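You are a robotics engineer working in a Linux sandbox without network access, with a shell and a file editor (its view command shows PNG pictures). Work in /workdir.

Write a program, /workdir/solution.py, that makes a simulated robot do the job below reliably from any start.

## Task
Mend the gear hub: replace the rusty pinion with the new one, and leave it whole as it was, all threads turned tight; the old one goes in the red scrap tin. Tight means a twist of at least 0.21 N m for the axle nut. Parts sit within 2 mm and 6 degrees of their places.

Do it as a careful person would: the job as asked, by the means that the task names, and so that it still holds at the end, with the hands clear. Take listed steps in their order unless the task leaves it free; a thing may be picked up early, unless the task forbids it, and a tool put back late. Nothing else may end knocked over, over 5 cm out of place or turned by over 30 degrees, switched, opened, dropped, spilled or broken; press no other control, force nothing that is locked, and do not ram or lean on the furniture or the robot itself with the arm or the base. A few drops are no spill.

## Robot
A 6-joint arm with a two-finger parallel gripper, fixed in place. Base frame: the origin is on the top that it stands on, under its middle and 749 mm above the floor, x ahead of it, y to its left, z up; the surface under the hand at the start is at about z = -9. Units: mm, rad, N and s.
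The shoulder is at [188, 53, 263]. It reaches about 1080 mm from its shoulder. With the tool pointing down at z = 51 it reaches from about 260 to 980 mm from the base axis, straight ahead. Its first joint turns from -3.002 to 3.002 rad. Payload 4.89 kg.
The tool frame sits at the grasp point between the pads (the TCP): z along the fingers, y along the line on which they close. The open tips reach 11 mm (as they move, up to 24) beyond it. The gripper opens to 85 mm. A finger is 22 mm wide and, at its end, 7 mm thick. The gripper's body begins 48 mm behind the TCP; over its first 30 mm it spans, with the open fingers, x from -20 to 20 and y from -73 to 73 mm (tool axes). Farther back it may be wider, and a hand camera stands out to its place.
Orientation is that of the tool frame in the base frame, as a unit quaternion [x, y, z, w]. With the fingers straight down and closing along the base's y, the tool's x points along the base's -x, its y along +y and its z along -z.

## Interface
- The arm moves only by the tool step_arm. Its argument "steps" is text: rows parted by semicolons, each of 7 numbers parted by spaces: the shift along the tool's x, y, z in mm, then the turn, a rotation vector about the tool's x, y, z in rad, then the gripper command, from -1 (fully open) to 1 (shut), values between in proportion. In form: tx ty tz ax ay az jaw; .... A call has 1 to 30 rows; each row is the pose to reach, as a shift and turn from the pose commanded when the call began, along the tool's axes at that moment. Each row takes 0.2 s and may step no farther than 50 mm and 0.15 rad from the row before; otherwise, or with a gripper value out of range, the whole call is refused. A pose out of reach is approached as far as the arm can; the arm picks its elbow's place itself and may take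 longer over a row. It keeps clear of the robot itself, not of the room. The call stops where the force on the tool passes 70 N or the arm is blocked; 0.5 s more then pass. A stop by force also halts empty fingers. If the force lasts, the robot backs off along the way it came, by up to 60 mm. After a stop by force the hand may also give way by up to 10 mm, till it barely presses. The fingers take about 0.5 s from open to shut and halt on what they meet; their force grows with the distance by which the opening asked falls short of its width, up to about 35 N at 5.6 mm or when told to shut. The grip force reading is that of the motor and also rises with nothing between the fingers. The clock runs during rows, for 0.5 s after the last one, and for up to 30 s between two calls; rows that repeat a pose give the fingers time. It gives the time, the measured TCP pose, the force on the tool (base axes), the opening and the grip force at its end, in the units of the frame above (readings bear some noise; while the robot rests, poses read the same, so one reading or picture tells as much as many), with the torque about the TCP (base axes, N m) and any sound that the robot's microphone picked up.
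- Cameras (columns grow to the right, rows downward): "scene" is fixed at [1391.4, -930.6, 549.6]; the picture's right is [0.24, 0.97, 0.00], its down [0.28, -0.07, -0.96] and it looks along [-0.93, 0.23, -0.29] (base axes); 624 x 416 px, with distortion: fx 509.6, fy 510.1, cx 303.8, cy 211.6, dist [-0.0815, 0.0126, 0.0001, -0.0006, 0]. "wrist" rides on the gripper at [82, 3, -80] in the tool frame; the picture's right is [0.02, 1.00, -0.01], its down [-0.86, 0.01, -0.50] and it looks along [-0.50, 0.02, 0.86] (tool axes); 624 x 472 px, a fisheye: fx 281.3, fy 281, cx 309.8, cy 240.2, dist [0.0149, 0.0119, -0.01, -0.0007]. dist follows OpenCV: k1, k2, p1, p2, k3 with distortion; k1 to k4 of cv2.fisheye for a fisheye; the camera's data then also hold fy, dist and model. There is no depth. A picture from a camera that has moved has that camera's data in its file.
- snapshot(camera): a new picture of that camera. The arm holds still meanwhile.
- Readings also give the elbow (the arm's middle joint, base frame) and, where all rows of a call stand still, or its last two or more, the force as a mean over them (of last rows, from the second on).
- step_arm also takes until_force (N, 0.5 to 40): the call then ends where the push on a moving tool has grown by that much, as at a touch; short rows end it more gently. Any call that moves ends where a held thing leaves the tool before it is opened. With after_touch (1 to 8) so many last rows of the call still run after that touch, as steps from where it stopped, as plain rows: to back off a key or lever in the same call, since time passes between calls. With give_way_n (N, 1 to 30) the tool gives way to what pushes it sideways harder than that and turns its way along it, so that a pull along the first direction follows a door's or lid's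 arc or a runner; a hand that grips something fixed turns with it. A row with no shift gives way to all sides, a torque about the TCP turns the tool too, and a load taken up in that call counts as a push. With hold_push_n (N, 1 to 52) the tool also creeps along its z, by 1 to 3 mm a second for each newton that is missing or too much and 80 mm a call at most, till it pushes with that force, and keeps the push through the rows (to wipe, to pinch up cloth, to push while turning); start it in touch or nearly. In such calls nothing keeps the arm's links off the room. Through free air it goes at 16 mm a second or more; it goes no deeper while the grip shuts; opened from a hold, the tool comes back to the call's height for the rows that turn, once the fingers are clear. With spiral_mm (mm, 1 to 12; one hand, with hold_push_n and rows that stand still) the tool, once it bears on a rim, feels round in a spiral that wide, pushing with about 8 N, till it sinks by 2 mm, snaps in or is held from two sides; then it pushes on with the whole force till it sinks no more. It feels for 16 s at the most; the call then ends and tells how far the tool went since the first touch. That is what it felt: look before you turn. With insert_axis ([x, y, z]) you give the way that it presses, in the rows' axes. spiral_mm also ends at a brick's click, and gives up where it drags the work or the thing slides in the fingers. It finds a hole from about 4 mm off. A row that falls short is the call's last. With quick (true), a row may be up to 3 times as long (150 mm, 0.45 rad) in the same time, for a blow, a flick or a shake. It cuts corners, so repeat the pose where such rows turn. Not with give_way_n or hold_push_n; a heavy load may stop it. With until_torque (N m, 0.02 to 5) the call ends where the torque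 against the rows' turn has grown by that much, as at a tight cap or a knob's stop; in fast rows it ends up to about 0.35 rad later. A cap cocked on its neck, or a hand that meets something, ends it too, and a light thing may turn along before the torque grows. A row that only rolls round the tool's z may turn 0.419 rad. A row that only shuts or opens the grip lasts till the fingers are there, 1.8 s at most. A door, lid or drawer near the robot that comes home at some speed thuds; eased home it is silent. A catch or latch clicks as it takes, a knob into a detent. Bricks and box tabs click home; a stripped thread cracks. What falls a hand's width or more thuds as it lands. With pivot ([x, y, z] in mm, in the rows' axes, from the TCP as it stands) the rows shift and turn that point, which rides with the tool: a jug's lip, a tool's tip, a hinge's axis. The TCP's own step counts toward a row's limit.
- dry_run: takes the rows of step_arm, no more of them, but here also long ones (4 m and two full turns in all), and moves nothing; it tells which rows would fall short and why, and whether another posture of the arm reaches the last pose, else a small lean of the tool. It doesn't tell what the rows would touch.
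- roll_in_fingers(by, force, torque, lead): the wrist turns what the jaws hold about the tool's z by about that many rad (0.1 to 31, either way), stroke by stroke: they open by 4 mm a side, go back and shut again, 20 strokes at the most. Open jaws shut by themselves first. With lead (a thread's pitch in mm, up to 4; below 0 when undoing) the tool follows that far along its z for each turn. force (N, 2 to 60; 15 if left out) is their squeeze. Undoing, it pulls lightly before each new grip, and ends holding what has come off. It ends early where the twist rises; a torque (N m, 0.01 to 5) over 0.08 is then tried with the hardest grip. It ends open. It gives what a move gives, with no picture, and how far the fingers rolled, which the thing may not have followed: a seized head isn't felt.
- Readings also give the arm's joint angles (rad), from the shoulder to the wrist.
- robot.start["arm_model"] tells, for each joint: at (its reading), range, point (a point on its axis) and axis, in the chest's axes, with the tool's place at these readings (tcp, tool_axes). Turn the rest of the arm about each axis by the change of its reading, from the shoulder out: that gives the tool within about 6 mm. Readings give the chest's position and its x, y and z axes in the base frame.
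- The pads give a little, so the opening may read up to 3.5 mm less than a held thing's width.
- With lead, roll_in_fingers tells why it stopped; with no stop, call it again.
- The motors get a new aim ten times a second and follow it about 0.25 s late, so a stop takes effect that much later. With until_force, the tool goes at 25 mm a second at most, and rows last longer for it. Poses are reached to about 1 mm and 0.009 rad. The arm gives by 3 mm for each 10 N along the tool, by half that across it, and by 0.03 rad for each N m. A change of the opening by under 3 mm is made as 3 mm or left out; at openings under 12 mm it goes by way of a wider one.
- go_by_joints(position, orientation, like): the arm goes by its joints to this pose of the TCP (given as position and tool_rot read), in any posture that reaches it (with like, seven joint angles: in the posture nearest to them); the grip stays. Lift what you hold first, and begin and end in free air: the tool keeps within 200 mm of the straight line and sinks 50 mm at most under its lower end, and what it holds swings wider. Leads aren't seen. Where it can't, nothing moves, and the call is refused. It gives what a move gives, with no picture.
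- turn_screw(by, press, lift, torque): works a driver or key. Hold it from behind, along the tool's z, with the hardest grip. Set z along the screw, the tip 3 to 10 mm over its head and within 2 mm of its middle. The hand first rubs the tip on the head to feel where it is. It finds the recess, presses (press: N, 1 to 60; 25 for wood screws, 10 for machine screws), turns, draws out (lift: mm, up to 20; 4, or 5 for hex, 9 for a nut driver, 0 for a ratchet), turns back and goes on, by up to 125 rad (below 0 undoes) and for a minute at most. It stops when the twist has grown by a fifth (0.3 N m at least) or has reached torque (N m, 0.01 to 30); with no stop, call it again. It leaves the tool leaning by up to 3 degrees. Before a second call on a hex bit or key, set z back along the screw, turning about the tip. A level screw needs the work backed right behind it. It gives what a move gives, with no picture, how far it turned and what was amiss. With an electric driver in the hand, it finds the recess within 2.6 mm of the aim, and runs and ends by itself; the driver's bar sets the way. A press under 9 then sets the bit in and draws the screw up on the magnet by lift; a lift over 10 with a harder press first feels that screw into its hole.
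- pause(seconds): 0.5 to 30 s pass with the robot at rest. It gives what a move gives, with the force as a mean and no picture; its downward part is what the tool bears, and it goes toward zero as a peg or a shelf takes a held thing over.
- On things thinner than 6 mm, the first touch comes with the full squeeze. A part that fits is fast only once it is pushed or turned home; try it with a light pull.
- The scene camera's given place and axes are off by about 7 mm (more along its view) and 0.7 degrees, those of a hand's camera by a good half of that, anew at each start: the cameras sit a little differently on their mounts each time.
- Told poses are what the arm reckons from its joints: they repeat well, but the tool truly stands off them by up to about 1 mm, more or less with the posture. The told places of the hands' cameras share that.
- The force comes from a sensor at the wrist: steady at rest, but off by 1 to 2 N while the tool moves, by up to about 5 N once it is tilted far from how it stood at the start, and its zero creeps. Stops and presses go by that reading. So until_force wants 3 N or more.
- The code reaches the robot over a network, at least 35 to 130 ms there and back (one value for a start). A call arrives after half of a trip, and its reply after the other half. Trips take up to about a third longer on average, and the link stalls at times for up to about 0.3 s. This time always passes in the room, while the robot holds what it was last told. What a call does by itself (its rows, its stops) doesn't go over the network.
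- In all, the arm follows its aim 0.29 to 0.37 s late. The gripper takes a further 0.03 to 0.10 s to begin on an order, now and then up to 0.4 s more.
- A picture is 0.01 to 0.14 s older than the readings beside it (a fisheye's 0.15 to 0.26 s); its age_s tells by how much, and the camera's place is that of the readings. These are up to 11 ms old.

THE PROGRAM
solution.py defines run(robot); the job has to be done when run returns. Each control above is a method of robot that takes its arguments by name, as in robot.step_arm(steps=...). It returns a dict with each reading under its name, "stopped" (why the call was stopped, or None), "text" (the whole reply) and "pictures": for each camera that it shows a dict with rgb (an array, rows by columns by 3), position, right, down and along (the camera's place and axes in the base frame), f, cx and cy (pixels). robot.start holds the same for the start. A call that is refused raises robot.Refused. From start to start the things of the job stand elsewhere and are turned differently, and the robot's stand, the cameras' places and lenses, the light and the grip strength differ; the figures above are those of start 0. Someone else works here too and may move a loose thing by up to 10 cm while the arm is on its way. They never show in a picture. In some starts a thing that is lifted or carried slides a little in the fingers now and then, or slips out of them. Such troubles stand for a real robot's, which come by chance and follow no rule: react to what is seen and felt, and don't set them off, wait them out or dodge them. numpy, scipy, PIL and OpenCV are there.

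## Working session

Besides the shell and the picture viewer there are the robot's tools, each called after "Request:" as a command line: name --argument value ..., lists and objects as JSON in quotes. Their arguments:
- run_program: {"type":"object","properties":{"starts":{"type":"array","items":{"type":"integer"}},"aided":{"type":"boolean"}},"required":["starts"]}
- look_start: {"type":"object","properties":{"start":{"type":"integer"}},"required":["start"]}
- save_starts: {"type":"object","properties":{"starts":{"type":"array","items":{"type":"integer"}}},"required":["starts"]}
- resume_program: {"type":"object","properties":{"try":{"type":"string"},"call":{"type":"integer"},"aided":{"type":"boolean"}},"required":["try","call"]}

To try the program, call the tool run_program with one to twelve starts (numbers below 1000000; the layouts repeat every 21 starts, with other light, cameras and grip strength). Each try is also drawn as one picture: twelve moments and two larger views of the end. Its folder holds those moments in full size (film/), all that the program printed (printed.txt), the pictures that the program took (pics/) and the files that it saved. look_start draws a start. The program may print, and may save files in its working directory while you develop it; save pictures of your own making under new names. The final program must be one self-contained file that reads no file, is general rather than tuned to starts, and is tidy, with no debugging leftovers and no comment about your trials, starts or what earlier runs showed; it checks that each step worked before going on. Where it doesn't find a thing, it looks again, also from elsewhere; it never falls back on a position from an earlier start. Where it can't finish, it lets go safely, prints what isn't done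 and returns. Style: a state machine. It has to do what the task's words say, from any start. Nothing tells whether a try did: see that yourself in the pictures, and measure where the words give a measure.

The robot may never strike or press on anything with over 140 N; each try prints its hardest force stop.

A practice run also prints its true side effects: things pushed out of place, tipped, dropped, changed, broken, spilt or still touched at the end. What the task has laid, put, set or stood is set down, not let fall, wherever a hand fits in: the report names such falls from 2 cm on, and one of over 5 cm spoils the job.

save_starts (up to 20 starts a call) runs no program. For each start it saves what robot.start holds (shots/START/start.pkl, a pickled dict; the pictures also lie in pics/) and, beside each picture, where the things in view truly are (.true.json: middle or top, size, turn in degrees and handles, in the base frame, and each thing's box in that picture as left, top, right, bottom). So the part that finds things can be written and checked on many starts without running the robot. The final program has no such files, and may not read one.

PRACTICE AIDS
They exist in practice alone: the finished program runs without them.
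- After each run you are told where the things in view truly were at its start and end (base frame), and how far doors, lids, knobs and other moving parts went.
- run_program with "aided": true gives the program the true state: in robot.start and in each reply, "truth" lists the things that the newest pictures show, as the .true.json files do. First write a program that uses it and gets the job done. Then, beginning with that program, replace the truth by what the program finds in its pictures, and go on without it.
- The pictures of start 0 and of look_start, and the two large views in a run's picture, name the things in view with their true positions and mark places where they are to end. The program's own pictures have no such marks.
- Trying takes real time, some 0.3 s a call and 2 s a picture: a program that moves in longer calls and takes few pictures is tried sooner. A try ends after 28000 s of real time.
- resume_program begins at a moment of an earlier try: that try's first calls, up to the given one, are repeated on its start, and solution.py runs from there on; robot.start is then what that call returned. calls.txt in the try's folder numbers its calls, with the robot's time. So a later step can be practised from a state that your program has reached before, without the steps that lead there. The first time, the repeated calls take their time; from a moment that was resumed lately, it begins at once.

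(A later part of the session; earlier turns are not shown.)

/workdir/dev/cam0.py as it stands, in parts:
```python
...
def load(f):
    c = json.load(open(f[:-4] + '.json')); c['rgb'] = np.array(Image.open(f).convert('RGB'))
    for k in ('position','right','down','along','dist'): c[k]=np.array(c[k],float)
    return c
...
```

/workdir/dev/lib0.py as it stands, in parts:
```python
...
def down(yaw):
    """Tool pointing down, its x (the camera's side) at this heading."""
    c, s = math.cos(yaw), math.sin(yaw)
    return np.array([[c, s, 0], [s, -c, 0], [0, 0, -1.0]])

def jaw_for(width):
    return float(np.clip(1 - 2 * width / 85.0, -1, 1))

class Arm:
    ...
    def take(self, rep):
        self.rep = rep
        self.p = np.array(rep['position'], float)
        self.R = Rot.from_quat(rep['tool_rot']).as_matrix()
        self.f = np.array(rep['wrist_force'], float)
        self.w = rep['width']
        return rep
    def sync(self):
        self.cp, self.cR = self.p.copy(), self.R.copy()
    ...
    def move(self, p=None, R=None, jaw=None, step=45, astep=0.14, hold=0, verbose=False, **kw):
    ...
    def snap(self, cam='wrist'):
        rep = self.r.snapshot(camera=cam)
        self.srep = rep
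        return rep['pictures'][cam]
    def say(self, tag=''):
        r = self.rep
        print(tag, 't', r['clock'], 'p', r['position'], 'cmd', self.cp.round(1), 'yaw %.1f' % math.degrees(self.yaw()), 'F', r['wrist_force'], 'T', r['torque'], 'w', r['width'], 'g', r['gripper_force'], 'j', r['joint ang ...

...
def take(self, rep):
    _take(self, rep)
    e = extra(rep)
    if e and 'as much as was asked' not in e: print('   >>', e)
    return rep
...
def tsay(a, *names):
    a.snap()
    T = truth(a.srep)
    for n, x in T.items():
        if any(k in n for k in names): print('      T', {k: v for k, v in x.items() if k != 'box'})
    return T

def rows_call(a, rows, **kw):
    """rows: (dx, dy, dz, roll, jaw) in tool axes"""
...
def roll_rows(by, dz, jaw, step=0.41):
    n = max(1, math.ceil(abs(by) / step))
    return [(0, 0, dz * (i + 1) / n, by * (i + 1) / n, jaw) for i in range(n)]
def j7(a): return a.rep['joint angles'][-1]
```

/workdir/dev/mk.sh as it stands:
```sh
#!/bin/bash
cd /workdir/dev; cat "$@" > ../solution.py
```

Request:
resume_program --try "009_start10" --call 181 --aided true

```text
start 10: the program ran to its end; ended at 480 s after 108 calls; force stops 0; side effects: hub nut is still touched; picture: runs/010_start10/film.png
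truly, at the start (base frame, mm): hub holder middle [431.0, -279.0, 52.0], turned 161.0 degrees; new pinion middle [225.0, -264.0, 4.0], turned 91.0 degrees; hub shell middle [431.0, -279.0, 48.0], turned 161.0 degrees; sprocket middle [431.0, -279.0, 88.0], turned 161.0 degrees; axle nut middle [431.0, -279.0, 99.0], turned 161.0 degrees; hub scrap top [470.0, -100.0, -5.0], turned -161.0 degrees; green spares dish middle [236.0, -249.0, -2.0], turned 162.0 degrees; red scrap tin middle [470.0, -100.0, 6.0], turned -161.0 degrees
truly, at the end (base frame, mm): hub holder middle [431.0, -279.0, 52.0], turned 161.0 degrees; hub shell middle [430.0, -279.0, 48.0], turned 160.0 degrees; sprocket middle [432.0, -279.0, 88.0], turned 161.0 degrees; axle nut middle [431.0, -279.0, 105.0], turned -56.0 degrees; rusty pinion middle [468.0, -104.0, 3.0], turned 161.0 degrees; hub scrap top [470.0, -100.0, -5.0], turned -161.0 degrees; red scrap tin middle [470.0, -100.0, 6.0], turned -161.0 degrees; green spares dish middle [236.0, -249.0, -2.0], turned 162.0 degrees; leaflet middle [796.0, -402.0, 124.0], turned -168.0 degrees; orange half middle [539.0, -702.0, 174.0], turned -121.0 degrees
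.8, -0.5, -0.9] T [0.06, 0.12, -0.01] w 33.6 g 43.2 j -1.288 -0.96 
lift t 430.8 p [329.8, -448.6, 49.6] cmd [ 330. -449.   50.] yaw 161.2 F [1.4, -0.6, -0.3] T [0.08, 0.2, -0.02] w 33.6 g 43.4 j -1.288 -0.96 
up t 432.8 p [330.0, -448.5, 169.7] cmd [ 330. -449.  170.] yaw 161.2 F [1.8, -0.3, -0.9] T [0.04, 0.26, -0.01] w 33.6 g 43.5 j -1.288 -0.96 
down 0.5 t 440.4 p [431.9, -279.1, 110.5] cmd [ 431.9 -279.1  110.5] yaw 161.2 F [0.7, 0.4, 1.0] T [-0.04, 0.08, 0.02] w 33.6 g 43.4 j -0.935 -0.609 stopped in row 2
      T {'name': 'hub holder', 'centre': [431.0, -279.0, 52.0], 'size': [150.0, 112.0, 121.0], 'yaw': 161.0, 'tilt': 0, 'foot_top_z': [-8.0, 113.0]}
      T {'name': 'sprocket carrier', 'centre': [431.0, -279.0, 80.0], 'size': [44.0, 44.0, 26.0], 'yaw': 162.0, 'tilt': 1, 'foot_top_z': [66.0, 93.0]}
      T {'name': 'sprocket', 'centre': [432.0, -279.0, 88.0], 'size': [70.0, 70.0, 11.0], 'yaw': 161.0, 'tilt': 1, 'foot_top_z': [82.0, 93.0]}
      T {'name': 'axle nut', 'centre': [220.0, -450.0, -2.0], 'size': [30.0, 29.0, 12.0], 'yaw': -55.0, 'tilt': 0, 'foot_top_z': [-8.0, 4.0]}
at t 448.1 p [219.2, -449.7, 18.3] cmd [ 220.  -450.    18.2] yaw 161.2 F [1.4, 0.2, 0.3] T [-0.01, 0.2, 0.01] w 41.6 g 0.1 j -1.515 -1.187 
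grip t 450.0 p [219.2, -449.6, 18.3] cmd [ 220.  -450.    18.2] yaw 160.9 F [1.2, -0.1, 0.4] T [-0.01, 0.18, 0.01] w 28.4 g 42.9 j -1.515 -1.182 
lift t 451.5 p [219.1, -449.4, 24.1] cmd [ 220.  -450.    24.2] yaw 160.9 F [1.2, -0.1, -0.4] T [0.0, 0.16, 0.0] w 28.4 g 43.4 j -1.515 -1.182 
lift t 453.3 p [219.1, -449.4, 48.2] cmd [ 220.  -450.    48.2] yaw 160.9 F [0.3, -0.4, -0.5] T [0.04, 0.04, -0.01] w 28.4 g 43.0 j -1.515 -1.182 
up t 455.5 p [219.5, -449.8, 170.2] cmd [ 220. -450.  170.] yaw 160.9 F [0.9, 0.5, -0.5] T [-0.07, 0.12, -0.01] w 28.4 g 43.4 j -1.515 -1.182 
down 12.5 t 460.6 p [430.6, -278.5, 137.2] cmd [ 430.6 -278.5  137.2] yaw 160.9 F [0.1, 0.2, -0.8] T [-0.14, 0.17, 0.0] w 28.4 g 43.3 j -0.937 -0.604 stopped in row 6
   >> the tool went since the first touch: [0.0, 0.0, -0.8]
spiral -0.3 t 479.6 p [430.1, -278.6, 124.4] cmd [ 430.1 -278.6  124.4] yaw 160.4 F [-1.5, -1.7, 3.4] T [0.02, 0.14, -0.03] w 28.4 g 43.4 j -0.937 -0.595 
      T {'name': 'hub holder', 'centre': [431.0, -279.0, 52.0], 'size': [150.0, 112.0, 121.0], 'yaw': 161.0, 'tilt': 0, 'foot_top_z': [-8.0, 113.0]}
      T {'name': 'axle nut', 'centre': [431.0, -279.0, 105.0], 'size': [30.0, 29.0, 12.0], 'yaw': -56.0, 'tilt': 0, 'foot_top_z': [98.0, 111.0]}
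```

```bash
cd /workdir/runs/; d=$(ls -d * | tail -1); grep -v "^lift\|^up\|^at" $d/printed.txt | cut -c1-170 ; tail -2 $d/calls.txt
```

```text
   exact [-0.3 -0.5 -0.4] [ 0.1  0.2 -0.7]
grip t 286.8 p [229.6, -264.1, 26.1] cmd [ 229.4 -264.4   25.4] yaw 1.1 F [1.6, 0.4, -0.2] T [-0.05, 0.24, 0.02] w 19.6 g 44.0 j -1.292 1.834 
      T {'name': 'new pinion', 'centre': [226.0, -263.0, 138.0], 'size': [19.0, 19.0, 16.0], 'yaw': 91.0, 'tilt': 0, 'foot_top_z': [130.0, 146.0]}
      T {'name': 'new pinion', 'centre': [437.0, -259.0, 53.0], 'size': [19.0, 19.0, 16.0], 'yaw': 161.0, 'tilt': 1, 'foot_top_z': [44.0, 61.0]}
   >> the tool went since the first touch: [-0.2, -0.8, -0.1] | stopped in row 3: it sank and bears again, or is held from two sides; the commanded pose is now the measur
spiral t 299.0 p [438.6, -257.0, 59.5] cmd [ 438.6 -257.    59.5] yaw 71.2 F [1.7, 0.0, -0.3] T [0.05, 0.15, -0.02] w 19.6 g 43.9 j -0.805 1.087 stopped in row 3
      T {'name': 'hub holder', 'centre': [431.0, -279.0, 52.0], 'size': [150.0, 112.0, 121.0], 'yaw': 161.0, 'tilt': 0, 'foot_top_z': [-8.0, 113.0]}
      T {'name': 'new pinion', 'centre': [437.0, -261.0, 37.0], 'size': [19.0, 19.0, 16.0], 'yaw': 161.0, 'tilt': 0, 'foot_top_z': [29.0, 45.0]}
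grip t 309.0 p [109.6, -449.1, 44.3] cmd [ 110.  -450.    42.9] yaw 160.7 F [1.0, 0.6, 0.8] T [-0.04, 0.16, 0.0] w 28.8 g 43.7 j -1.763 -1.426 
down 67.0 t 321.7 p [431.5, -277.3, 146.9] cmd [ 431.5 -277.3  146.9] yaw 160.7 F [-1.7, -1.1, -0.1] T [-0.04, 0.04, 0.01] w 28.8 g 43.8 j -0.932 -0.595 stopped in row 1
   >> the tool went since the first touch: [-0.8, -0.8, -64.1] | stopped in row 3: it sank and bears again, or is held from two sides; the commanded pose is now the measu
spiral 2.1 t 329.4 p [430.3, -278.5, 82.0] cmd [ 430.3 -278.5   82. ] yaw 160.8 F [0.8, 0.4, 1.3] T [-0.06, 0.14, 0.01] w 28.8 g 43.8 j -0.948 -0.613 stopped in row 3
down 2.0 t 330.7 p [430.3, -278.6, 81.9] cmd [ 430.3 -278.6   81.9] yaw 160.8 F [0.9, 0.6, 1.5] T [-0.1, 0.14, 0.0] w 28.8 g 44.1 j -0.948 -0.611 stopped in row 3
   >> the tool went since the first touch: [-1.6, -0.1, -0.3] | stopped in row 3: it sank and bears again, or is held from two sides; the commanded pose is now the measur
spiral 1.9 t 335.4 p [428.7, -278.8, 81.8] cmd [ 428.7 -278.8   81.8] yaw 160.2 F [2.7, -0.9, 0.5] T [0.04, 0.04, -0.02] w 28.8 g 43.7 j -0.955 -0.611 stopped in row 3
down 1.9 t 336.6 p [428.8, -278.8, 81.8] cmd [ 428.8 -278.8   81.8] yaw 160.2 F [1.7, -0.4, 1.2] T [0.0, 0.12, -0.01] w 28.8 g 43.5 j -0.955 -0.609 stopped in row 3
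   >> the tool went since the first touch: [1.3, 0.9, -0.4] | stopped in row 3: it sank and bears again, or is held from two sides; the commanded pose is now the measured
spiral 1.3 t 342.2 p [430.2, -277.9, 81.2] cmd [ 430.2 -277.9   81.2] yaw 160.1 F [0.2, -0.2, 1.3] T [-0.18, 0.12, -0.04] w 28.8 g 43.7 j -0.946 -0.599 stopped in row 3
down 1.3 t 343.6 p [430.1, -277.9, 81.2] cmd [ 430.1 -277.9   81.2] yaw 160.1 F [0.5, 0.4, 1.0] T [-0.14, 0.07, -0.03] w 28.8 g 44.1 j -0.948 -0.599 stopped in row 3
   >> the tool went since the first touch: [-1.3, -0.8, -0.2] | stopped in row 3: it sank and bears again, or is held from two sides; the commanded pose is now the measur
spiral 1.3 t 348.2 p [428.9, -279.0, 81.2] cmd [ 428.9 -279.    81.2] yaw 160.1 F [1.7, 1.0, 0.6] T [-0.04, 0.09, 0.0] w 28.8 g 43.7 j -0.956 -0.609 stopped in row 3
      T {'name': 'hub holder', 'centre': [431.0, -279.0, 52.0], 'size': [150.0, 112.0, 121.0], 'yaw': 161.0, 'tilt': 0, 'foot_top_z': [-8.0, 113.0]}
      T {'name': 'gear ring', 'centre': [430.0, -279.0, 48.0], 'size': [67.0, 67.0, 37.0], 'yaw': 166.0, 'tilt': 0, 'foot_top_z': [29.0, 67.0]}
grip t 357.3 p [429.9, -469.7, 54.1] cmd [ 430.  -470.    54.1] yaw 161.2 F [0.8, 0.7, 1.3] T [-0.12, 0.13, -0.01] w 44.8 g 43.4 j -1.127 -0.801 
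down -0.1 t 374.4 p [429.7, -277.8, 84.0] cmd [ 429.7 -277.8   84. ] yaw 161.2 F [1.8, -0.4, -1.4] T [0.01, 0.22, 0.01] w 44.8 g 43.0 j -0.937 -0.609 stopped in row 5
      T {'name': 'hub holder', 'centre': [431.0, -279.0, 52.0], 'size': [150.0, 112.0, 121.0], 'yaw': 161.0, 'tilt': 0, 'foot_top_z': [-8.0, 113.0]}
      T {'name': 'hub shell', 'centre': [430.0, -278.0, 48.0], 'size': [90.0, 90.0, 52.0], 'yaw': 161.0, 'tilt': 0, 'foot_top_z': [22.0, 74.0]}
grip t 384.2 p [219.1, -448.8, 23.0] cmd [ 220.  -450.    23.1] yaw 160.8 F [1.4, 0.4, 0.2] T [-0.11, 0.18, 0.01] w 44.0 g 43.5 j -1.515 -1.178 
down 33.8 t 395.9 p [429.3, -279.4, 131.9] cmd [ 429.3 -279.4  131.9] yaw 160.8 F [1.5, 0.4, -1.1] T [-0.01, 0.18, 0.01] w 44.0 g 43.6 j -0.941 -0.606 stopped in row 1
   >> the tool went since the first touch: [-0.2, 1.0, -22.6] | stopped in row 3: it sank and bears again, or is held from two sides; the commanded pose is now the measur
spiral -0.3 t 401.1 p [429.3, -278.9, 97.8] cmd [ 429.3 -278.9   97.8] yaw 160.8 F [1.6, 0.1, 0.6] T [0.0, 0.19, 0.01] w 44.0 g 43.5 j -0.941 -0.604 stopped in row 3
      T {'name': 'hub holder', 'centre': [431.0, -279.0, 52.0], 'size': [150.0, 112.0, 121.0], 'yaw': 161.0, 'tilt': 0, 'foot_top_z': [-8.0, 113.0]}
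      T {'name': 'sprocket carrier', 'centre': [430.0, -279.0, 80.0], 'size': [44.0, 44.0, 26.0], 'yaw': 161.0, 'tilt': 0, 'foot_top_z': [67.0, 93.0]}
grip t 409.5 p [331.0, -444.9, 28.4] cmd [ 331.  -445.    28.7] yaw 160.8 F [1.4, 0.0, 0.5] T [0.02, 0.2, 0.02] w 28.4 g 43.7 j -1.285 -0.948 
down t 418.5 p [220.2, -449.8, 17.5] cmd [ 220.2 -449.8   17.5] yaw 160.8 F [1.3, -0.5, 0.4] T [0.06, 0.18, 0.01] w 28.4 g 43.4 j -1.513 -1.178 stopped in row 9
grip t 427.3 p [329.9, -448.6, 20.0] cmd [ 330. -449.   20.] yaw 161.2 F [1.4, 0.2, 1.1] T [-0.02, 0.17, 0.0] w 33.6 g 43.7 j -1.288 -0.96 
down 0.5 t 440.4 p [431.9, -279.1, 110.5] cmd [ 431.9 -279.1  110.5] yaw 161.2 F [0.7, 0.4, 1.0] T [-0.04, 0.08, 0.02] w 33.6 g 43.4 j -0.935 -0.609 stopped in row 2
      T {'name': 'hub holder', 'centre': [431.0, -279.0, 52.0], 'size': [150.0, 112.0, 121.0], 'yaw': 161.0, 'tilt': 0, 'foot_top_z': [-8.0, 113.0]}
      T {'name': 'sprocket carrier', 'centre': [431.0, -279.0, 80.0], 'size': [44.0, 44.0, 26.0], 'yaw': 162.0, 'tilt': 1, 'foot_top_z': [66.0, 93.0]}
      T {'name': 'sprocket', 'centre': [432.0, -279.0, 88.0], 'size': [70.0, 70.0, 11.0], 'yaw': 161.0, 'tilt': 1, 'foot_top_z': [82.0, 93.0]}
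      T {'name': 'axle nut', 'centre': [220.0, -450.0, -2.0], 'size': [30.0, 29.0, 12.0], 'yaw': -55.0, 'tilt': 0, 'foot_top_z': [-8.0, 4.0]}
grip t 450.0 p [219.2, -449.6, 18.3] cmd [ 220.  -450.    18.2] yaw 160.9 F [1.2, -0.1, 0.4] T [-0.01, 0.18, 0.01] w 28.4 g 42.9 j -1.515 -1.182 
down 12.5 t 460.6 p [430.6, -278.5, 137.2] cmd [ 430.6 -278.5  137.2] yaw 160.9 F [0.1, 0.2, -0.8] T [-0.14, 0.17, 0.0] w 28.4 g 43.3 j -0.937 -0.604 stopped in row 6
   >> the tool went since the first touch: [0.0, 0.0, -0.8]
spiral -0.3 t 479.6 p [430.1, -278.6, 124.4] cmd [ 430.1 -278.6  124.4] yaw 160.4 F [-1.5, -1.7, 3.4] T [0.02, 0.14, -0.03] w 28.4 g 43.4 j -0.937 -0.595 
      T {'name': 'hub holder', 'centre': [431.0, -279.0, 52.0], 'size': [150.0, 112.0, 121.0], 'yaw': 161.0, 'tilt': 0, 'foot_top_z': [-8.0, 113.0]}
      T {'name': 'axle nut', 'centre': [431.0, -279.0, 105.0], 'size': [30.0, 29.0, 12.0], 'yaw': -56.0, 'tilt': 0, 'foot_top_z': [98.0, 111.0]}
288 479.6 s step_arm
289 479.7 s snapshot
```

```bash
cd /workdir/dev; cat > e9.py <<'EOF'
def run(robot):
    a = Arm(robot)
    op = jaw_for(40)
    a.move([430.8, -278.8, 124.8]); a.move(jaw=op); a.say()
    for i in range(8):
        by = -2.9 - j7(a)
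        up = -1.2 * (i > 0)
        rows_call(a, [(0, 0, 0, 0, op)] + [(0, 0, up, r[3], op) for r in roll_rows(by, 0, op)] + [(0, 0, up, by, op), (0, 0, up, by, 1)]); a.say('grip')
        if i < 5:
            rows_call(a, [(0, 0, 1.2 + r[2], r[3], 1) for r in roll_rows(5.8, 0.92, 1)], until_torque=0.12); a.say('turn'); tsay(a, 'nut')
        else:
            rows_call(a, [(0, 0, 1.2, 0, 1)])
            for k in range(2):
                rows_call(a, roll_rows(2.9, 0.46, 1, 0.1), until_torque=0.08); a.say('slow'); tsay(a, 'nut')
                if a.rep['stopped']: break
        if a.rep['stopped']: break
    for k in range(14):
        rows_call(a, roll_rows(0.06, 0, 1, 0.03)); a.say('step')
        if k % 3 == 2: tsay(a, 'nut', 'holder', 'sprocket')
EOF
./mk.sh lib0.py h1.py e9.py
```

```text
(no output)
```

Request:
resume_program --try "010_start10" --call 288 --aided true

```text
start 10: the program ran to its end; ended at 591 s after 47 calls; force stops 0; side effects: hub nut is still touched; picture: runs/011_start10/film.png
truly, at the start (base frame, mm): hub holder middle [431.0, -279.0, 52.0], turned 161.0 degrees; new pinion middle [225.0, -264.0, 4.0], turned 91.0 degrees; hub shell middle [431.0, -279.0, 48.0], turned 161.0 degrees; sprocket middle [431.0, -279.0, 88.0], turned 161.0 degrees; axle nut middle [431.0, -279.0, 99.0], turned 161.0 degrees; hub scrap top [470.0, -100.0, -5.0], turned -161.0 degrees; green spares dish middle [236.0, -249.0, -2.0], turned 162.0 degrees; red scrap tin middle [470.0, -100.0, 6.0], turned -161.0 degrees
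truly, at the end (base frame, mm): hub holder middle [431.0, -279.0, 52.0], turned 161.0 degrees; hub shell middle [430.0, -278.0, 48.0], turned 161.0 degrees; sprocket carrier middle [431.0, -279.0, 80.0], turned 157.0 degrees; sprocket middle [330.0, -449.0, -3.0], turned 161.0 degrees; axle nut middle [431.0, -279.0, 99.0], turned -90.0 degrees; rusty pinion middle [468.0, -104.0, 3.0], turned 161.0 degrees; hub scrap top [470.0, -100.0, -5.0], turned -161.0 degrees; red scrap tin middle [470.0, -100.0, 6.0], turned -161.0 degrees; green spares dish middle [236.0, -249.0, -2.0], turned 162.0 degrees; leaflet middle [796.0, -402.0, 124.0], turned -168.0 degrees; orange half middle [539.0, -702.0, 174.0], turned -121.0 degrees
 'tilt': 0, 'foot_top_z': [-8.0, 3.0]}
      T {'name': 'axle nut', 'centre': [431.0, -279.0, 99.0], 'size': [30.0, 29.0, 12.0], 'yaw': -72.0, 'tilt': 0, 'foot_top_z': [93.0, 105.0]}
step t 582.6 p [431.4, -278.7, 116.2] cmd [ 431.2 -278.7  116.2] yaw 69.1 F [1.2, 0.7, 0.6] T [-0.1, 0.17, 0.41] w 28.4 g 43.7 j -0.929 1.007 
step t 583.8 p [431.4, -278.7, 116.2] cmd [ 431.2 -278.7  116.2] yaw 65.7 F [1.3, 0.2, 0.2] T [-0.07, 0.2, 0.46] w 28.4 g 43.8 j -0.929 1.066 
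step t 585.0 p [431.4, -278.6, 116.1] cmd [ 431.2 -278.7  116.2] yaw 62.4 F [1.1, 0.6, 0.8] T [-0.11, 0.17, 0.53] w 28.8 g 43.8 j -0.93 1.122 
      T {'name': 'hub holder', 'centre': [431.0, -279.0, 52.0], 'size': [150.0, 112.0, 121.0], 'yaw': 161.0, 'tilt': 0, 'foot_top_z': [-8.0, 113.0]}
      T {'name': 'sprocket carrier', 'centre': [431.0, -279.0, 80.0], 'size': [44.0, 44.0, 26.0], 'yaw': 157.0, 'tilt': 0, 'foot_top_z': [67.0, 93.0]}
      T {'name': 'sprocket', 'centre': [330.0, -449.0, -3.0], 'size': [70.0, 70.0, 11.0], 'yaw': 161.0, 'tilt': 0, 'foot_top_z': [-8.0, 3.0]}
      T {'name': 'axle nut', 'centre': [431.0, -279.0, 99.0], 'size': [30.0, 29.0, 12.0], 'yaw': -81.0, 'tilt': 0, 'foot_top_z': [93.0, 105.0]}
step t 586.3 p [431.5, -278.6, 116.1] cmd [ 431.2 -278.7  116.2] yaw 59.1 F [0.7, 0.8, 1.2] T [-0.21, 0.05, 0.58] w 28.8 g 44.2 j -0.929 1.182 
step t 587.5 p [431.6, -278.4, 116.2] cmd [ 431.2 -278.7  116.2] yaw 55.5 F [0.9, 0.0, 0.6] T [-0.03, 0.08, 0.66] w 28.8 g 44.1 j -0.929 1.243 
step t 588.7 p [431.7, -278.3, 116.2] cmd [ 431.2 -278.7  116.2] yaw 52.3 F [0.7, 0.4, 2.9] T [0.2, 0.25, 0.66] w 28.8 g 43.6 j -0.929 1.3 
      T {'name': 'hub holder', 'centre': [431.0, -279.0, 52.0], 'size': [150.0, 112.0, 121.0], 'yaw': 161.0, 'tilt': 0, 'foot_top_z': [-8.0, 113.0]}
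      T {'name': 'sprocket carrier', 'centre': [431.0, -279.0, 80.0], 'size': [44.0, 44.0, 26.0], 'yaw': 157.0, 'tilt': 0, 'foot_top_z': [67.0, 93.0]}
      T {'name': 'sprocket', 'centre': [330.0, -449.0, -3.0], 'size': [70.0, 70.0, 11.0], 'yaw': 161.0, 'tilt': 0, 'foot_top_z': [-8.0, 3.0]}
      T {'name': 'axle nut', 'centre': [431.0, -279.0, 99.0], 'size': [30.0, 29.0, 12.0], 'yaw': -89.0, 'tilt': 0, 'foot_top_z': [93.0, 105.0]}
step t 590.0 p [431.5, -278.6, 116.1] cmd [ 431.2 -278.7  116.2] yaw 48.9 F [0.7, -0.3, 0.2] T [0.03, 0.15, 0.66] w 29.2 g 44.4 j -0.925 1.361 
step t 591.2 p [431.6, -278.5, 116.1] cmd [ 431.2 -278.7  116.2] yaw 45.3 F [0.7, 0.6, 0.5] T [-0.03, 0.15, 0.56] w 29.6 g 43.7 j -0.927 1.424
```

```bash
cd /workdir/runs/; d=$(ls -d * | tail -1); grep -v "^lift\|^up\|^at" $d/printed.txt | cut -c1-170 | head -42 ; tail -2 $d/calls.txt
```

```text
   >> the tool went since the first touch: [-0.1, -3.1, 0.1]
 t 484.3 p [432.3, -280.5, 136.4] cmd [ 430.8 -278.8  124.8] yaw 161.5 F [1.3, -0.2, 0.5] T [0.04, 0.2, 0.0] w 40.0 g 0.1 j -0.929 -0.604 
grip t 487.4 p [430.9, -277.9, 122.4] cmd [ 430.8 -278.8  124.8] yaw -66.7 F [5.0, 1.0, 0.3] T [0.1, 0.04, 0.01] w 30.0 g 43.6 j -0.925 -2.902 
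turn t 492.0 p [430.8, -278.3, 120.9] cmd [ 430.8 -278.8  122.7] yaw -39.3 F [5.7, 0.9, 2.8] T [0.16, -0.08, 0.03] w 29.6 g 44.2 j -0.929 2.897 
      T {'name': 'axle nut', 'centre': [431.0, -279.0, 104.0], 'size': [30.0, 29.0, 12.0], 'yaw': -29.0, 'tilt': 0, 'foot_top_z': [98.0, 110.0]}
grip t 497.8 p [431.1, -277.8, 121.3] cmd [ 430.8 -278.8  123.9] yaw -66.7 F [5.9, 1.6, 0.9] T [0.08, -0.01, -0.01] w 28.8 g 43.7 j -0.925 -2.901 
turn t 503.2 p [430.6, -278.7, 119.9] cmd [ 430.8 -278.8  121.8] yaw -39.3 F [5.3, 0.6, 2.6] T [0.34, -0.26, 0.03] w 28.4 g 43.9 j -0.93 2.897 
      T {'name': 'axle nut', 'centre': [431.0, -279.0, 103.0], 'size': [30.0, 29.0, 12.0], 'yaw': -3.0, 'tilt': 0, 'foot_top_z': [97.0, 109.0]}
grip t 508.9 p [430.9, -277.7, 120.2] cmd [ 430.8 -278.8  123. ] yaw -67.0 F [5.7, 3.7, 0.9] T [-0.07, -0.04, 0.01] w 29.6 g 44.2 j -0.923 -2.896 
turn t 513.9 p [431.3, -278.9, 119.4] cmd [ 430.7 -278.8  120.8] yaw -39.4 F [7.7, -1.4, 0.7] T [0.34, -0.07, 0.04] w 28.4 g 44.3 j -0.929 2.899 
      T {'name': 'axle nut', 'centre': [431.0, -279.0, 102.0], 'size': [30.0, 29.0, 12.0], 'yaw': 32.0, 'tilt': 0, 'foot_top_z': [96.0, 108.0]}
grip t 519.6 p [431.1, -278.0, 119.2] cmd [ 430.8 -278.8  122. ] yaw -67.2 F [4.9, 2.9, 1.1] T [0.01, -0.05, 0.0] w 29.6 g 43.5 j -0.925 -2.892 
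turn t 524.2 p [431.5, -279.3, 118.8] cmd [ 430.7 -278.9  119.9] yaw -39.4 F [7.4, -2.0, 1.3] T [0.28, -0.11, 0.03] w 28.4 g 43.3 j -0.93 2.899 
      T {'name': 'axle nut', 'centre': [431.0, -279.0, 101.0], 'size': [30.0, 29.0, 12.0], 'yaw': 68.0, 'tilt': 0, 'foot_top_z': [95.0, 107.0]}
grip t 529.9 p [430.7, -277.9, 118.6] cmd [ 430.7 -278.8  121.1] yaw -67.2 F [5.6, 2.3, 1.0] T [0.14, 0.05, 0.0] w 29.6 g 43.7 j -0.925 -2.894 
turn t 533.9 p [431.4, -279.3, 117.6] cmd [ 430.7 -278.9  119. ] yaw -39.4 F [7.7, -1.2, 1.5] T [0.24, -0.04, 0.03] w 28.4 g 43.9 j -0.929 2.901 
      T {'name': 'axle nut', 'centre': [431.0, -279.0, 100.0], 'size': [30.0, 29.0, 12.0], 'yaw': 104.0, 'tilt': 0, 'foot_top_z': [94.0, 106.0]}
grip t 539.6 p [431.0, -277.9, 117.7] cmd [ 430.7 -278.9  120.2] yaw -67.2 F [5.6, 2.6, 1.6] T [0.04, 0.06, 0.0] w 29.6 g 44.0 j -0.923 -2.892 
slow t 550.4 p [431.0, -278.7, 117.6] cmd [ 430.7 -278.9  118.5] yaw 126.6 F [4.8, 1.3, 5.7] T [0.2, -0.02, 0.04] w 28.8 g 43.3 j -0.93 0.002 
      T {'name': 'axle nut', 'centre': [431.0, -279.0, 100.0], 'size': [30.0, 29.0, 12.0], 'yaw': -55.0, 'tilt': 0, 'foot_top_z': [94.0, 106.0]}
slow t 557.2 p [431.4, -279.1, 116.9] cmd [ 430.7 -278.9  118.1] yaw -39.5 F [7.8, -1.1, 1.7] T [0.17, -0.06, 0.03] w 28.4 g 43.5 j -0.929 2.902 
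      T {'name': 'axle nut', 'centre': [431.0, -279.0, 99.0], 'size': [30.0, 29.0, 12.0], 'yaw': 140.0, 'tilt': 0, 'foot_top_z': [93.0, 106.0]}
grip t 562.9 p [431.0, -278.1, 116.8] cmd [ 430.7 -278.9  119.3] yaw -67.2 F [5.6, 3.4, 0.6] T [-0.09, 0.08, -0.01] w 29.6 g 44.0 j -0.925 -2.894 
slow t 571.6 p [431.0, -278.9, 116.3] cmd [ 430.7 -278.9  117.6] yaw 126.8 F [5.5, 1.9, 5.6] T [0.06, 0.04, 0.03] w 28.8 g 43.7 j -0.929 0.0 
      T {'name': 'axle nut', 'centre': [431.0, -279.0, 99.0], 'size': [30.0, 29.0, 12.0], 'yaw': -19.0, 'tilt': 0, 'foot_top_z': [93.0, 105.0]}
   >> stopped in row 8: the torque grew by the amount asked; the commanded pose is now the measured one
slow t 574.0 p [431.2, -278.7, 116.2] cmd [ 431.2 -278.7  116.2] yaw 92.1 F [1.2, 0.9, 0.7] T [-0.1, 0.19, -0.08] w 28.8 g 43.7 j -0.927 0.607 stopped in row 8
      T {'name': 'axle nut', 'centre': [431.0, -279.0, 99.0], 'size': [30.0, 29.0, 12.0], 'yaw': -53.0, 'tilt': 0, 'foot_top_z': [93.0, 105.0]}
step t 575.3 p [431.2, -278.7, 116.2] cmd [ 431.2 -278.7  116.2] yaw 89.2 F [2.0, 0.8, 1.6] T [-0.14, 0.34, 0.1] w 28.8 g 44.0 j -0.929 0.656 
step t 576.5 p [431.3, -278.8, 116.2] cmd [ 431.2 -278.7  116.2] yaw 85.9 F [1.0, 0.4, 1.2] T [-0.09, 0.13, 0.17] w 28.8 g 43.4 j -0.929 0.716 
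step t 577.7 p [431.3, -278.8, 116.2] cmd [ 431.2 -278.7  116.2] yaw 82.5 F [1.5, -0.5, 0.6] T [-0.03, 0.14, 0.19] w 28.8 g 44.0 j -0.929 0.773 
      T {'name': 'hub holder', 'centre': [431.0, -279.0, 52.0], 'size': [150.0, 112.0, 121.0], 'yaw': 161.0, 'tilt': 0, 'foot_top_z': [-8.0, 113.0]}
      T {'name': 'sprocket carrier', 'centre': [431.0, -279.0, 80.0], 'size': [44.0, 44.0, 26.0], 'yaw': 157.0, 'tilt': 0, 'foot_top_z': [67.0, 93.0]}
      T {'name': 'sprocket', 'centre': [330.0, -449.0, -3.0], 'size': [70.0, 70.0, 11.0], 'yaw': 161.0, 'tilt': 0, 'foot_top_z': [-8.0, 3.0]}
      T {'name': 'axle nut', 'centre': [431.0, -279.0, 99.0], 'size': [30.0, 29.0, 12.0], 'yaw': -63.0, 'tilt': 0, 'foot_top_z': [93.0, 105.0]}
step t 579.0 p [431.3, -278.8, 116.2] cmd [ 431.2 -278.7  116.2] yaw 79.2 F [0.5, -0.4, 0.9] T [0.0, 0.05, 0.24] w 28.8 g 43.4 j -0.929 0.831 
step t 580.2 p [431.3, -278.8, 116.2] cmd [ 431.2 -278.7  116.2] yaw 75.8 F [0.5, 0.7, 0.3] T [-0.05, 0.12, 0.3] w 28.4 g 43.7 j -0.93 0.89 
step t 581.3 p [431.3, -278.7, 116.2] cmd [ 431.2 -278.7  116.2] yaw 72.4 F [1.1, -0.3, 0.4] T [0.01, 0.16, 0.32] w 28.4 g 44.1 j -0.929 0.949 
      T {'name': 'hub holder', 'centre': [431.0, -279.0, 52.0], 'size': [150.0, 112.0, 121.0], 'yaw': 161.0, 'tilt': 0, 'foot_top_z': [-8.0, 113.0]}
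      T {'name': 'sprocket carrier', 'centre': [431.0, -279.0, 80.0], 'size': [44.0, 44.0, 26.0], 'yaw': 157.0, 'tilt': 0, 'foot_top_z': [67.0, 93.0]}
      T {'name': 'sprocket', 'centre': [330.0, -449.0, -3.0], 'size': [70.0, 70.0, 11.0], 'yaw': 161.0, 'tilt': 0, 'foot_top_z': [-8.0, 3.0]}
      T {'name': 'axle nut', 'centre': [431.0, -279.0, 99.0], 'size': [30.0, 29.0, 12.0], 'yaw': -72.0, 'tilt': 0, 'foot_top_z': [93.0, 105.0]}
334 590.0 s step_arm
335 591.2 s step_arm
```

```bash
cd /workdir/dev; cat > e10.py <<'EOF'
import re
def lean(yaw, t): return down(yaw) @ Rot.from_rotvec([0, -t, 0]).as_matrix()
def run(robot):
    a = Arm(robot)
    def scan(az, z, rel, t):
        R = lean(az + rel, t)
        rv = Rot.from_matrix(a.cR.T @ R).as_rotvec()
        rs = np.arange(420, 120, -10)
        rows = ';'.join(' '.join('%.3f' % v for v in [*(a.cR.T @ (np.array([60 + r * math.cos(az), r * math.sin(az), z]) - a.cp)), *rv, 0.0]) for r in rs)
        rep = robot.dry_run(steps=rows)
        s = rep.get('would fall short')
        m = re.match(r'row (\d+)', s or '')
        if not m: return 'ok'
        why = re.search(r'\(row \d+: ([^;]*)', s).group(1)
        whys.setdefault(why, chr(97 + len(whys)))
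        return '%d%s' % (rs[int(m.group(1)) - 1] + 10, whys[why])
    whys = {}
    print(robot.dry_run(steps='0 0 5 0 0 0 0'))
    for az in (-105, -85, -60, -35, 0, 45, 75):
        A = math.radians(az)
        a.move([60 + 430 * math.cos(A), 430 * math.sin(A), 380], down(A + 0.9), jaw=0); a.say()
        for z in (25, 90, 180, 340):
            print('az', az, 'z', z, 't 0', [scan(A, z, math.radians(r), 0) for r in (0, 45, 90, 135, 180, 225)])
        if az in (-85, -35, 45):
            for t in (11, 22, 33):
                for z in (25, 65, 140):
                    print('az', az, 'z', z, 't', t, [scan(A, z, math.radians(r), math.radians(t)) for r in (0, 45, 90, 135, 180, 225)])
            a.move(R=down(A + 3)); a.move(R=down(A - 1.5))
            for t in (0, 11, 22, 33):
                for z in (25, 65, 140):
                    print('NEG az', az, 'z', z, 't', t, [scan(A, z, math.radians(r), math.radians(t)) for r in (-90, -65)])
    print(whys)
EOF
./mk.sh lib0.py e10.py
```

```text
(no output)
```

Request:
run_program --starts '[10]' --aided true

```text
start 10: the program ran to its end; ended at 85 s after 416 calls; force stops 0; side effects: none; picture: runs/012_start10/film.png
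truly, at the start (base frame, mm): hub holder middle [431.0, -279.0, 52.0], turned 161.0 degrees; new pinion middle [225.0, -264.0, 4.0], turned 91.0 degrees; hub shell middle [431.0, -279.0, 48.0], turned 161.0 degrees; sprocket middle [431.0, -279.0, 88.0], turned 161.0 degrees; axle nut middle [431.0, -279.0, 99.0], turned 161.0 degrees; hub scrap top [470.0, -100.0, -5.0], turned -161.0 degrees; green spares dish middle [236.0, -249.0, -2.0], turned 162.0 degrees; red scrap tin middle [470.0, -100.0, 6.0], turned -161.0 degrees
truly, at the end (base frame, mm): hub holder middle [431.0, -279.0, 52.0], turned 161.0 degrees; new pinion middle [225.0, -264.0, 4.0], turned 91.0 degrees; hub shell middle [431.0, -279.0, 48.0], turned 161.0 degrees; sprocket middle [431.0, -279.0, 88.0], turned 161.0 degrees; axle nut middle [431.0, -279.0, 99.0], turned 161.0 degrees; hub scrap top [470.0, -100.0, -5.0], turned -161.0 degrees
0a', '270b', '270b', '270b']
az 0 z 180 t 0 ['430a', '430a', '430a', '230b', '200b', '210b']
az 0 z 340 t 0 ['430a', '430a', '430a', '160b', '170b', '170b']
   >> out of reach, approached as far as the arm can: row 1 (row 1: joint 6 at its end (1 is at the shoulder); short by 23.0 mm and 0.122 rad)
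 t 61.0 p [274.0, -269.3, 374.1] cmd [ 274.  -269.3  374.1] yaw -78.6 F [0.6, 0.5, -0.2] T [-0.09, 0.07, -0.01] w 42.0 g 0.0 j -1.293 -3.063 
az 45 z 25 t 0 ['430a', '430a', '290b', '290b', '290b', '290b']
az 45 z 90 t 0 ['430a', '430a', '270b', '270b', '270b', '270b']
az 45 z 180 t 0 ['430a', '430a', '200b', '230b', '200b', '210b']
az 45 z 340 t 0 ['430a', '430a', '160b', '160b', '170b', '170b']
az 45 z 25 t 11 ['430a', '430a', '280b', '320b', '330b', '320b']
az 45 z 65 t 11 ['430a', '430a', '280b', '310b', '330b', '310b']
az 45 z 140 t 11 ['430a', '430a', '240b', '280b', '300b', '280b']
az 45 z 25 t 22 ['430a', '430a', '430b', '430b', '430b', '340b']
az 45 z 65 t 22 ['430a', '430a', '430b', '430b', '370b', '340b']
az 45 z 140 t 22 ['430a', '430a', '240b', '320b', '360b', '310b']
az 45 z 25 t 33 ['430a', '430a', '430b', '430b', '430b', '360b']
az 45 z 65 t 33 ['430a', '430a', '430b', '430b', '430b', '360b']
az 45 z 140 t 33 ['430a', '430a', '230b', '430b', '430b', '340b']
   >> out of reach, approached as far as the arm can: row 9 (row 9: joint 6 at its end (1 is at the shoulder); short by 1.0 mm and 0.105 rad)
NEG az 45 z 25 t 0 ['290b', '290b']
NEG az 45 z 65 t 0 ['280b', '280b']
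NEG az 45 z 140 t 0 ['240b', '240b']
NEG az 45 z 25 t 11 ['280b', '260b']
NEG az 45 z 65 t 11 ['270b', '250b']
NEG az 45 z 140 t 11 ['230b', '200b']
NEG az 45 z 25 t 22 ['270b', '230b']
NEG az 45 z 65 t 22 ['260b', '220b']
NEG az 45 z 140 t 22 ['210b', '190b']
NEG az 45 z 25 t 33 ['240b', '190b']
NEG az 45 z 65 t 33 ['230b', '180b']
NEG az 45 z 140 t 33 ['210b', '170a']
   >> out of reach, approached as far as the arm can: row 15 (row 15: the arm would meet the robot's body; short by 22.0 mm and 0.087 rad)
 t 82.3 p [198.8, 222.4, 378.2] cmd [198.8 222.4 378.2] yaw 170.4 F [1.1, -0.3, 0.2] T [0.03, 0.15, 0.0] w 42.0 g 0.1 j 0.473 0.642 
az 75 z 25 t 0 ['430b', '430b', '430b', '430b', '430b', '430b']
az 75 z 90 t 0 ['430b', '430b', '430b', '430b', '430b', '430b']
az 75 z 180 t 0 ['430b', '430b', '430b', '430b', '430b', '430b']
az 75 z 340 t 0 ['430b', '430b', '430b', '430b', '430b', '430b']
{'joint 6 at its end (1 is at the shoulder)': 'a', "the arm would meet the robot's body": 'b'}
```

```bash
cd /workdir/runs/; d=$(ls -d * | tail -1); cat $d/printed.txt | tr -d "'," | cut -c1-150 | head -62
```

```text
{stopped: None text: every row is in reach every row is in reach:  truth: [{name: hub holder centre: [431.0 -279.0 52.0] size: [150.0 112.0 121.0] yaw
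   >> out of reach approached as far as the arm can: row 10 (row 10: joint 6 at its end (1 is at the shoulder); short by 19.0 mm and 0.087 rad)
 t 2.9 p [125.5 -350.8 365.9] cmd [ 125.5 -350.8  365.9] yaw -105.8 F [1.5 0.0 0.2] T [0.0 0.21 0.0] w 42.0 g 0.0 j -1.772 -3.063 
az -105 z 25 t 0 [430a 430a 430a 430a 430b 430b]
az -105 z 90 t 0 [430a 430a 430a 430a 430b 430b]
az -105 z 180 t 0 [430a 430a 430a 430a 430b 430b]
az -105 z 340 t 0 [430a 430a 430a 430a 430b 430b]
   >> out of reach approached as far as the arm can: row 1 (row 1: joint 6 at its end (1 is at the shoulder); short by 8.0 mm and 0.122 rad)
 t 6.8 p [126.6 -351.2 366.0] cmd [ 126.6 -351.2  366. ] yaw -106.0 F [0.7 0.5 0.7] T [-0.07 0.11 0.0] w 42.0 g 0.0 j -1.766 -3.058 
az -85 z 25 t 0 [430a 430a 430a 430a 370b 370b]
az -85 z 90 t 0 [430a 430a 430a 430a 370b 370b]
az -85 z 180 t 0 [430a 430a 430a 430a 380b 380b]
az -85 z 340 t 0 [430a 430a 430a 430a 330b 330b]
az -85 z 25 t 11 [430a 430a 430a 430a 430b 430b]
az -85 z 65 t 11 [430a 430a 430a 430a 430b 430b]
az -85 z 140 t 11 [430a 430a 430a 430a 430b 430b]
az -85 z 25 t 22 [430a 430a 430a 430a 430b 430b]
az -85 z 65 t 22 [430a 430a 430a 430a 430b 430b]
az -85 z 140 t 22 [430a 430a 430a 430a 430b 430b]
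az -85 z 25 t 33 [430a 430a 430a 430a 430b 430b]
az -85 z 65 t 33 [430a 430a 430a 430a 430b 430b]
az -85 z 140 t 33 [430a 430a 430a 430a 430b 430b]
NEG az -85 z 25 t 0 [370b 370b]
NEG az -85 z 65 t 0 [370b 370b]
NEG az -85 z 140 t 0 [380b 380b]
NEG az -85 z 25 t 11 [430b 410b]
NEG az -85 z 65 t 11 [430b 390b]
NEG az -85 z 140 t 11 [430b 400b]
NEG az -85 z 25 t 22 [430b 430b]
NEG az -85 z 65 t 22 [430b 430b]
NEG az -85 z 140 t 22 [430b 430b]
NEG az -85 z 25 t 33 [430b 430b]
NEG az -85 z 65 t 33 [430b 430b]
NEG az -85 z 140 t 33 [430b 430b]
   >> out of reach approached as far as the arm can: row 11 (row 11: joint 6 at its end (1 is at the shoulder); short by 6.0 mm and 0.14 rad)
 t 30.9 p [198.8 -361.2 372.1] cmd [ 198.8 -361.2  372.1] yaw -93.6 F [0.1 -1.0 0.0] T [0.11 0.01 0.0] w 42.0 g 0.0 j -1.555 -3.061 
az -60 z 25 t 0 [430a 430a 430a 430a 290b 290b]
az -60 z 90 t 0 [430a 430a 430a 430a 270b 270b]
az -60 z 180 t 0 [430a 430a 430a 430a 200b 210b]
az -60 z 340 t 0 [430a 430a 430a 430a 170b 170b]
   >> out of reach approached as far as the arm can: row 1 (row 1: joint 6 at its end (1 is at the shoulder); short by 14.0 mm and 0.122 rad)
 t 34.8 p [202.1 -360.5 372.2] cmd [ 202.1 -360.5  372.2] yaw -93.2 F [0.3 0.3 -0.7] T [-0.07 0.04 0.0] w 42.0 g 0.1 j -1.545 -3.06 
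az -35 z 25 t 0 [430a 430a 430a 290b 290b 290b]
az -35 z 90 t 0 [430a 430a 430a 270b 270b 270b]
az -35 z 180 t 0 [430a 430a 430a 230b 200b 210b]
az -35 z 340 t 0 [430a 430a 430a 160b 170b 170b]
az -35 z 25 t 11 [430a 430a 430a 320b 330b 320b]
az -35 z 65 t 11 [430a 430a 430a 320b 330b 310b]
az -35 z 140 t 11 [430a 430a 430a 290b 300b 280b]
az -35 z 25 t 22 [430a 430a 430a 330b 370b 350b]
az -35 z 65 t 22 [430a 430a 430a 340b 370b 340b]
az -35 z 140 t 22 [430a 430a 430a 320b 360b 310b]
az -35 z 25 t 33 [430a 430a 430a 360b 420b 360b]
az -35 z 65 t 33 [430a 430a 430a 350b 400b 360b]
az -35 z 140 t 33 [430a 430a 430a 350b 410b 340b]
NEG az -35 z 25 t 0 [290b 290b]
NEG az -35 z 65 t 0 [280b 280b]
NEG az -35 z 140 t 0 [240b 240b]
NEG az -35 z 25 t 11 [280b 260b]
NEG az -35 z 65 t 11 [270b 250b]
NEG az -35 z 140 t 11 [230b 200b]
NEG az -35 z 25 t 22 [270b 230b]
```

```bash
cd /workdir/dev; cat > kin0.py <<'EOF'
import re
Z = np.array([0, 0, 1.0]); COL = np.array([60.0, 0, 263]); SIDE, L1, L2, D5, D6 = 134.0, 425.0, 392.0, 100.0, 242.0
def lean(yaw, t): return down(yaw) @ Rot.from_rotvec([0, -t, 0]).as_matrix()
def wrist(p, z, flip):
    w = p - D6 * z - COL
    r = math.hypot(w[0], w[1])
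    q1 = math.atan2(w[1], w[0]) - math.asin(min(1, SIDE / r))
    d = np.array([math.cos(q1), math.sin(q1), 0]); l = np.cross(Z, d)
    q5 = math.acos(z @ l) * flip
    return w, q1, d, q5, np.cross(l, z) / math.sin(q5)
def ik(p, R, flip):
    z = R[:, 2]
    w, q1, d, q5, n = wrist(np.array(p, float), z, flip)
    e = w + D5 * n
    rho, h = e @ d, e[2]
    D = math.hypot(rho, h)
    q3 = math.pi - math.acos(np.clip((L1**2 + L2**2 - D * D) / (2 * L1 * L2), -1, 1))
    q2 = math.atan2(rho, h) - math.acos(np.clip((L1**2 + D * D - L2**2) / (2 * L1 * D), -1, 1))
    q4 = (q2 + q3 - math.atan2(n[2], -n @ d) + 1.335) % (2 * math.pi) - 1.335
    q6 = math.atan2(R[:, 0] @ np.cross(z, n), R[:, 0] @ n)
    return np.array([q1, q2, 0, q3, q4, q5, q6])
def fk(q):
    q1, q2, _, q3, q4, q5, q6 = q
    d = np.array([math.cos(q1), math.sin(q1), 0]); l = np.cross(Z, d)
    phi = q2 + q3 - q4
    n = -d * math.cos(phi) + Z * math.sin(phi)
    w = COL + SIDE * l + L1 * (d * math.sin(q2) + Z * math.cos(q2)) + L2 * (d * math.sin(q2 + q3) + Z * math.cos(q2 + q3)) - D5 * n
    z = l * math.cos(q5) + np.cross(n, l) * math.sin(q5)
    x = n * math.cos(q6) + np.cross(z, n) * math.sin(q6)
    return w + D6 * z, np.column_stack([x, np.cross(z, x), z])
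def frame(p, z, q6, flip):
    n = wrist(p, z, flip)[4]
    x = n * math.cos(q6) + np.cross(z, n) * math.sin(q6)
    return np.column_stack([x, np.cross(z, x), z])
def path(p0, R0, p1, R1, flip, step=45):
    a, b = ik(p0, R0, flip)[6], ik(p1, R1, flip)[6]
    cyl = lambda p: np.array([math.hypot(p[0] - 60, p[1]), math.atan2(p[1], p[0] - 60), p[2]])
    c0, c1 = cyl(p0), cyl(p1)
    n = 1
    while True:
        out = []
        for t in np.linspace(0, 1, n + 1):
            c = c0 + (c1 - c0) * t
            p = np.array([60 + c[0] * math.cos(c[1]), c[0] * math.sin(c[1]), c[2]])
            z = R0[:, 2] * (1 - t) + R1[:, 2] * t; z /= np.linalg.norm(z)
            out.append((p, frame(p, z, a + (b - a) * t, flip)))
        m = max(max(np.linalg.norm(u[0] - v[0]) / step, Rot.from_matrix(u[1].T @ v[1]).magnitude() / 0.14) for u, v in zip(out, out[1:]))
        if m <= 1: return out[1:]
        n = max(n + 1, int(n * m))
def to_rows(p0, R0, poses, jaw):
    rows = []; last = np.zeros(3)
    for p, R in poses:
        v = Rot.from_matrix(R0.T @ R).as_rotvec(); m = np.linalg.norm(v)
        if m > 1e-6:
            alt = v * (1 - 2 * math.pi / m)
            if np.linalg.norm(alt - last) < np.linalg.norm(v - last): v = alt
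        last = v
        rows.append(' '.join('%.4f' % x for x in [*(R0.T @ (p - p0)), *v, jaw]))
    return ';'.join(rows)
def flipof(a): return 1 if a.rep['joint angles'][5] > 0 else -1
def go(a, p, R=None, jaw=None, hold=0):
    R = a.cR if R is None else R
    if jaw is not None: a.jaw = jaw
    ps = path(a.cp, a.cR, np.array(p, float), R, flipof(a)); ps += [ps[-1]] * hold
    while ps:
        c, ps = ps[:30], ps[30:]
        rep = a.take(a.r.step_arm(steps=to_rows(a.cp, a.cR, c, a.jaw)))
        a.cp, a.cR = c[-1]
        if rep['stopped'] or 'out of reach' in rep['text']: a.sync(); return False
    return True
EOF
cat lib0.py kin0.py > /tmp/k.py; cat >> /tmp/k.py <<'EOF'
for s in range(20):
    d=pickle.load(open(f'/workdir/shots/{s}/start.pkl','rb'))
    m=d['arm_model']; R=Rot.from_quat(d['tool_rot']).as_matrix()
    P=np.array(m['point'])
    if s%4==0: print((ik(d['position'],R,1)-m['at']).round(3), (fk(m['at'])[0]-d['position']).round(1), np.linalg.norm(np.diff(P,axis=0),axis=1).round(1), P[0], d['chest position'], np.abs(fk(ik(d['position'],R,-1))[1]-R).max().round(4))
EOF
python3 /tmp/k.py
cat > e11.py <<'EOF'
def run(robot):
    a = Arm(robot)
    def scan(az, z, rel, t):
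        R = lean(az + rel, t)
        rs = np.arange(350, 110, -10)
        P = [np.array([60 + r * math.cos(az), r * math.sin(az), z]) for r in rs]
        ps = path(a.cp, a.cR, P[0], R, flipof(a))
        pre = [ps[int(len(ps) * k / 6)] for k in range(1, 6)]
        rep = robot.dry_run(steps=to_rows(a.cp, a.cR, pre + [(p, R) for p in P], 0.0))
        s = rep.get('would fall short')
        m = re.match(r'row (\d+)', s or '')
        if not m: return 'ok'
        why = re.search(r'\(row \d+: ([^;]*)', s).group(1)
        whys.setdefault(why, chr(97 + len(whys)))
        i = int(m.group(1)) - 6
        return '%d%s' % (rs[i] + 10 if i >= 0 else 999, whys[why])
    whys = {}
    A = math.radians(-35); p = np.array([60 + 400 * math.cos(A), 400 * math.sin(A), 230])
    go(a, p, down(A - 1.9), jaw=0); a.say()
    R = down(A - 1.9)
    try:
        a.take(robot.go_by_joints(position=list(p), orientation=list(Rot.from_matrix(R).as_quat()), like=list(ik(p, R, -1)))); a.sync(); a.say('direct'); print(a.rep['joint angles'])
    except robot.Refused as e:
        print('refused', e)
    if flipof(a) > 0:
        q0, q1 = ik(p, R, 1), ik(p, R, -1)
        for t in (0.33, 0.67, 1):
            q = q0 + (q1 - q0) * t; pp, RR = fk(q)
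            a.take(robot.go_by_joints(position=list(pp), orientation=list(Rot.from_matrix(RR).as_quat()), like=list(q))); a.sync(); a.say('part'); print(a.rep['joint angles'], q.round(3)); a.snap('scene')
    for az in (-35, -60, -85, -105, 0, 45, 75):
        A = math.radians(az)
        go(a, [60 + 400 * math.cos(A), 400 * math.sin(A), 230], down(A), jaw=0); a.say()
        for z in (25, 90, 180):
            print('az', az, 'z', z, 't 0', [scan(A, z, math.radians(r), 0) for r in (-135, -90, -45, 0, 45, 90, 190)])
        if az in (-85, -35, 45):
            for t in (11, 22, 33):
                for z in (25, 140):
                    print('az', az, 'z', z, 't', t, [scan(A, z, math.radians(r), math.radians(t)) for r in (-135, -90, -45, 0, 45, 90, 190)])
    print(whys)
EOF
./mk.sh lib0.py kin0.py e11.py
```

```text
[-0. -0.  0.  0.  0. -0. -0.] [ 0.  -0.1 -0.1] [138.    0.  444.8 392.  127.  141.5] [60.  0.  0.] [-0.0, -0.1, 263.0] 0.0
[-0.  0.  0. -0. -0. -0. -0.] [-0.   0.1  0.1] [138.    0.  444.8 392.  127.  141.4] [60.  0.  0.] [0.0, 0.0, 262.9] 0.0
[ 0.001  0.001  0.    -0.001 -0.001  0.     0.001] [-0.1 -0.1 -0. ] [138.    0.  444.8 391.9 127.  141.4] [60.  0.  0.] [0.1, -0.2, 262.9] 0.0
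[-0.    -0.001  0.     0.001  0.    -0.    -0.001] [0.3 0.1 0. ] [138.    0.  444.8 391.9 127.  141.4] [60.  0.  0.] [-0.1, 0.1, 263.1] 0.0
[ 0.    -0.     0.     0.     0.     0.     0.001] [ 0.   0.  -0.1] [138.    0.  444.7 392.  127.  141.4] [60.  0.  0.] [-0.2, -0.1, 263.1] 0.0
```

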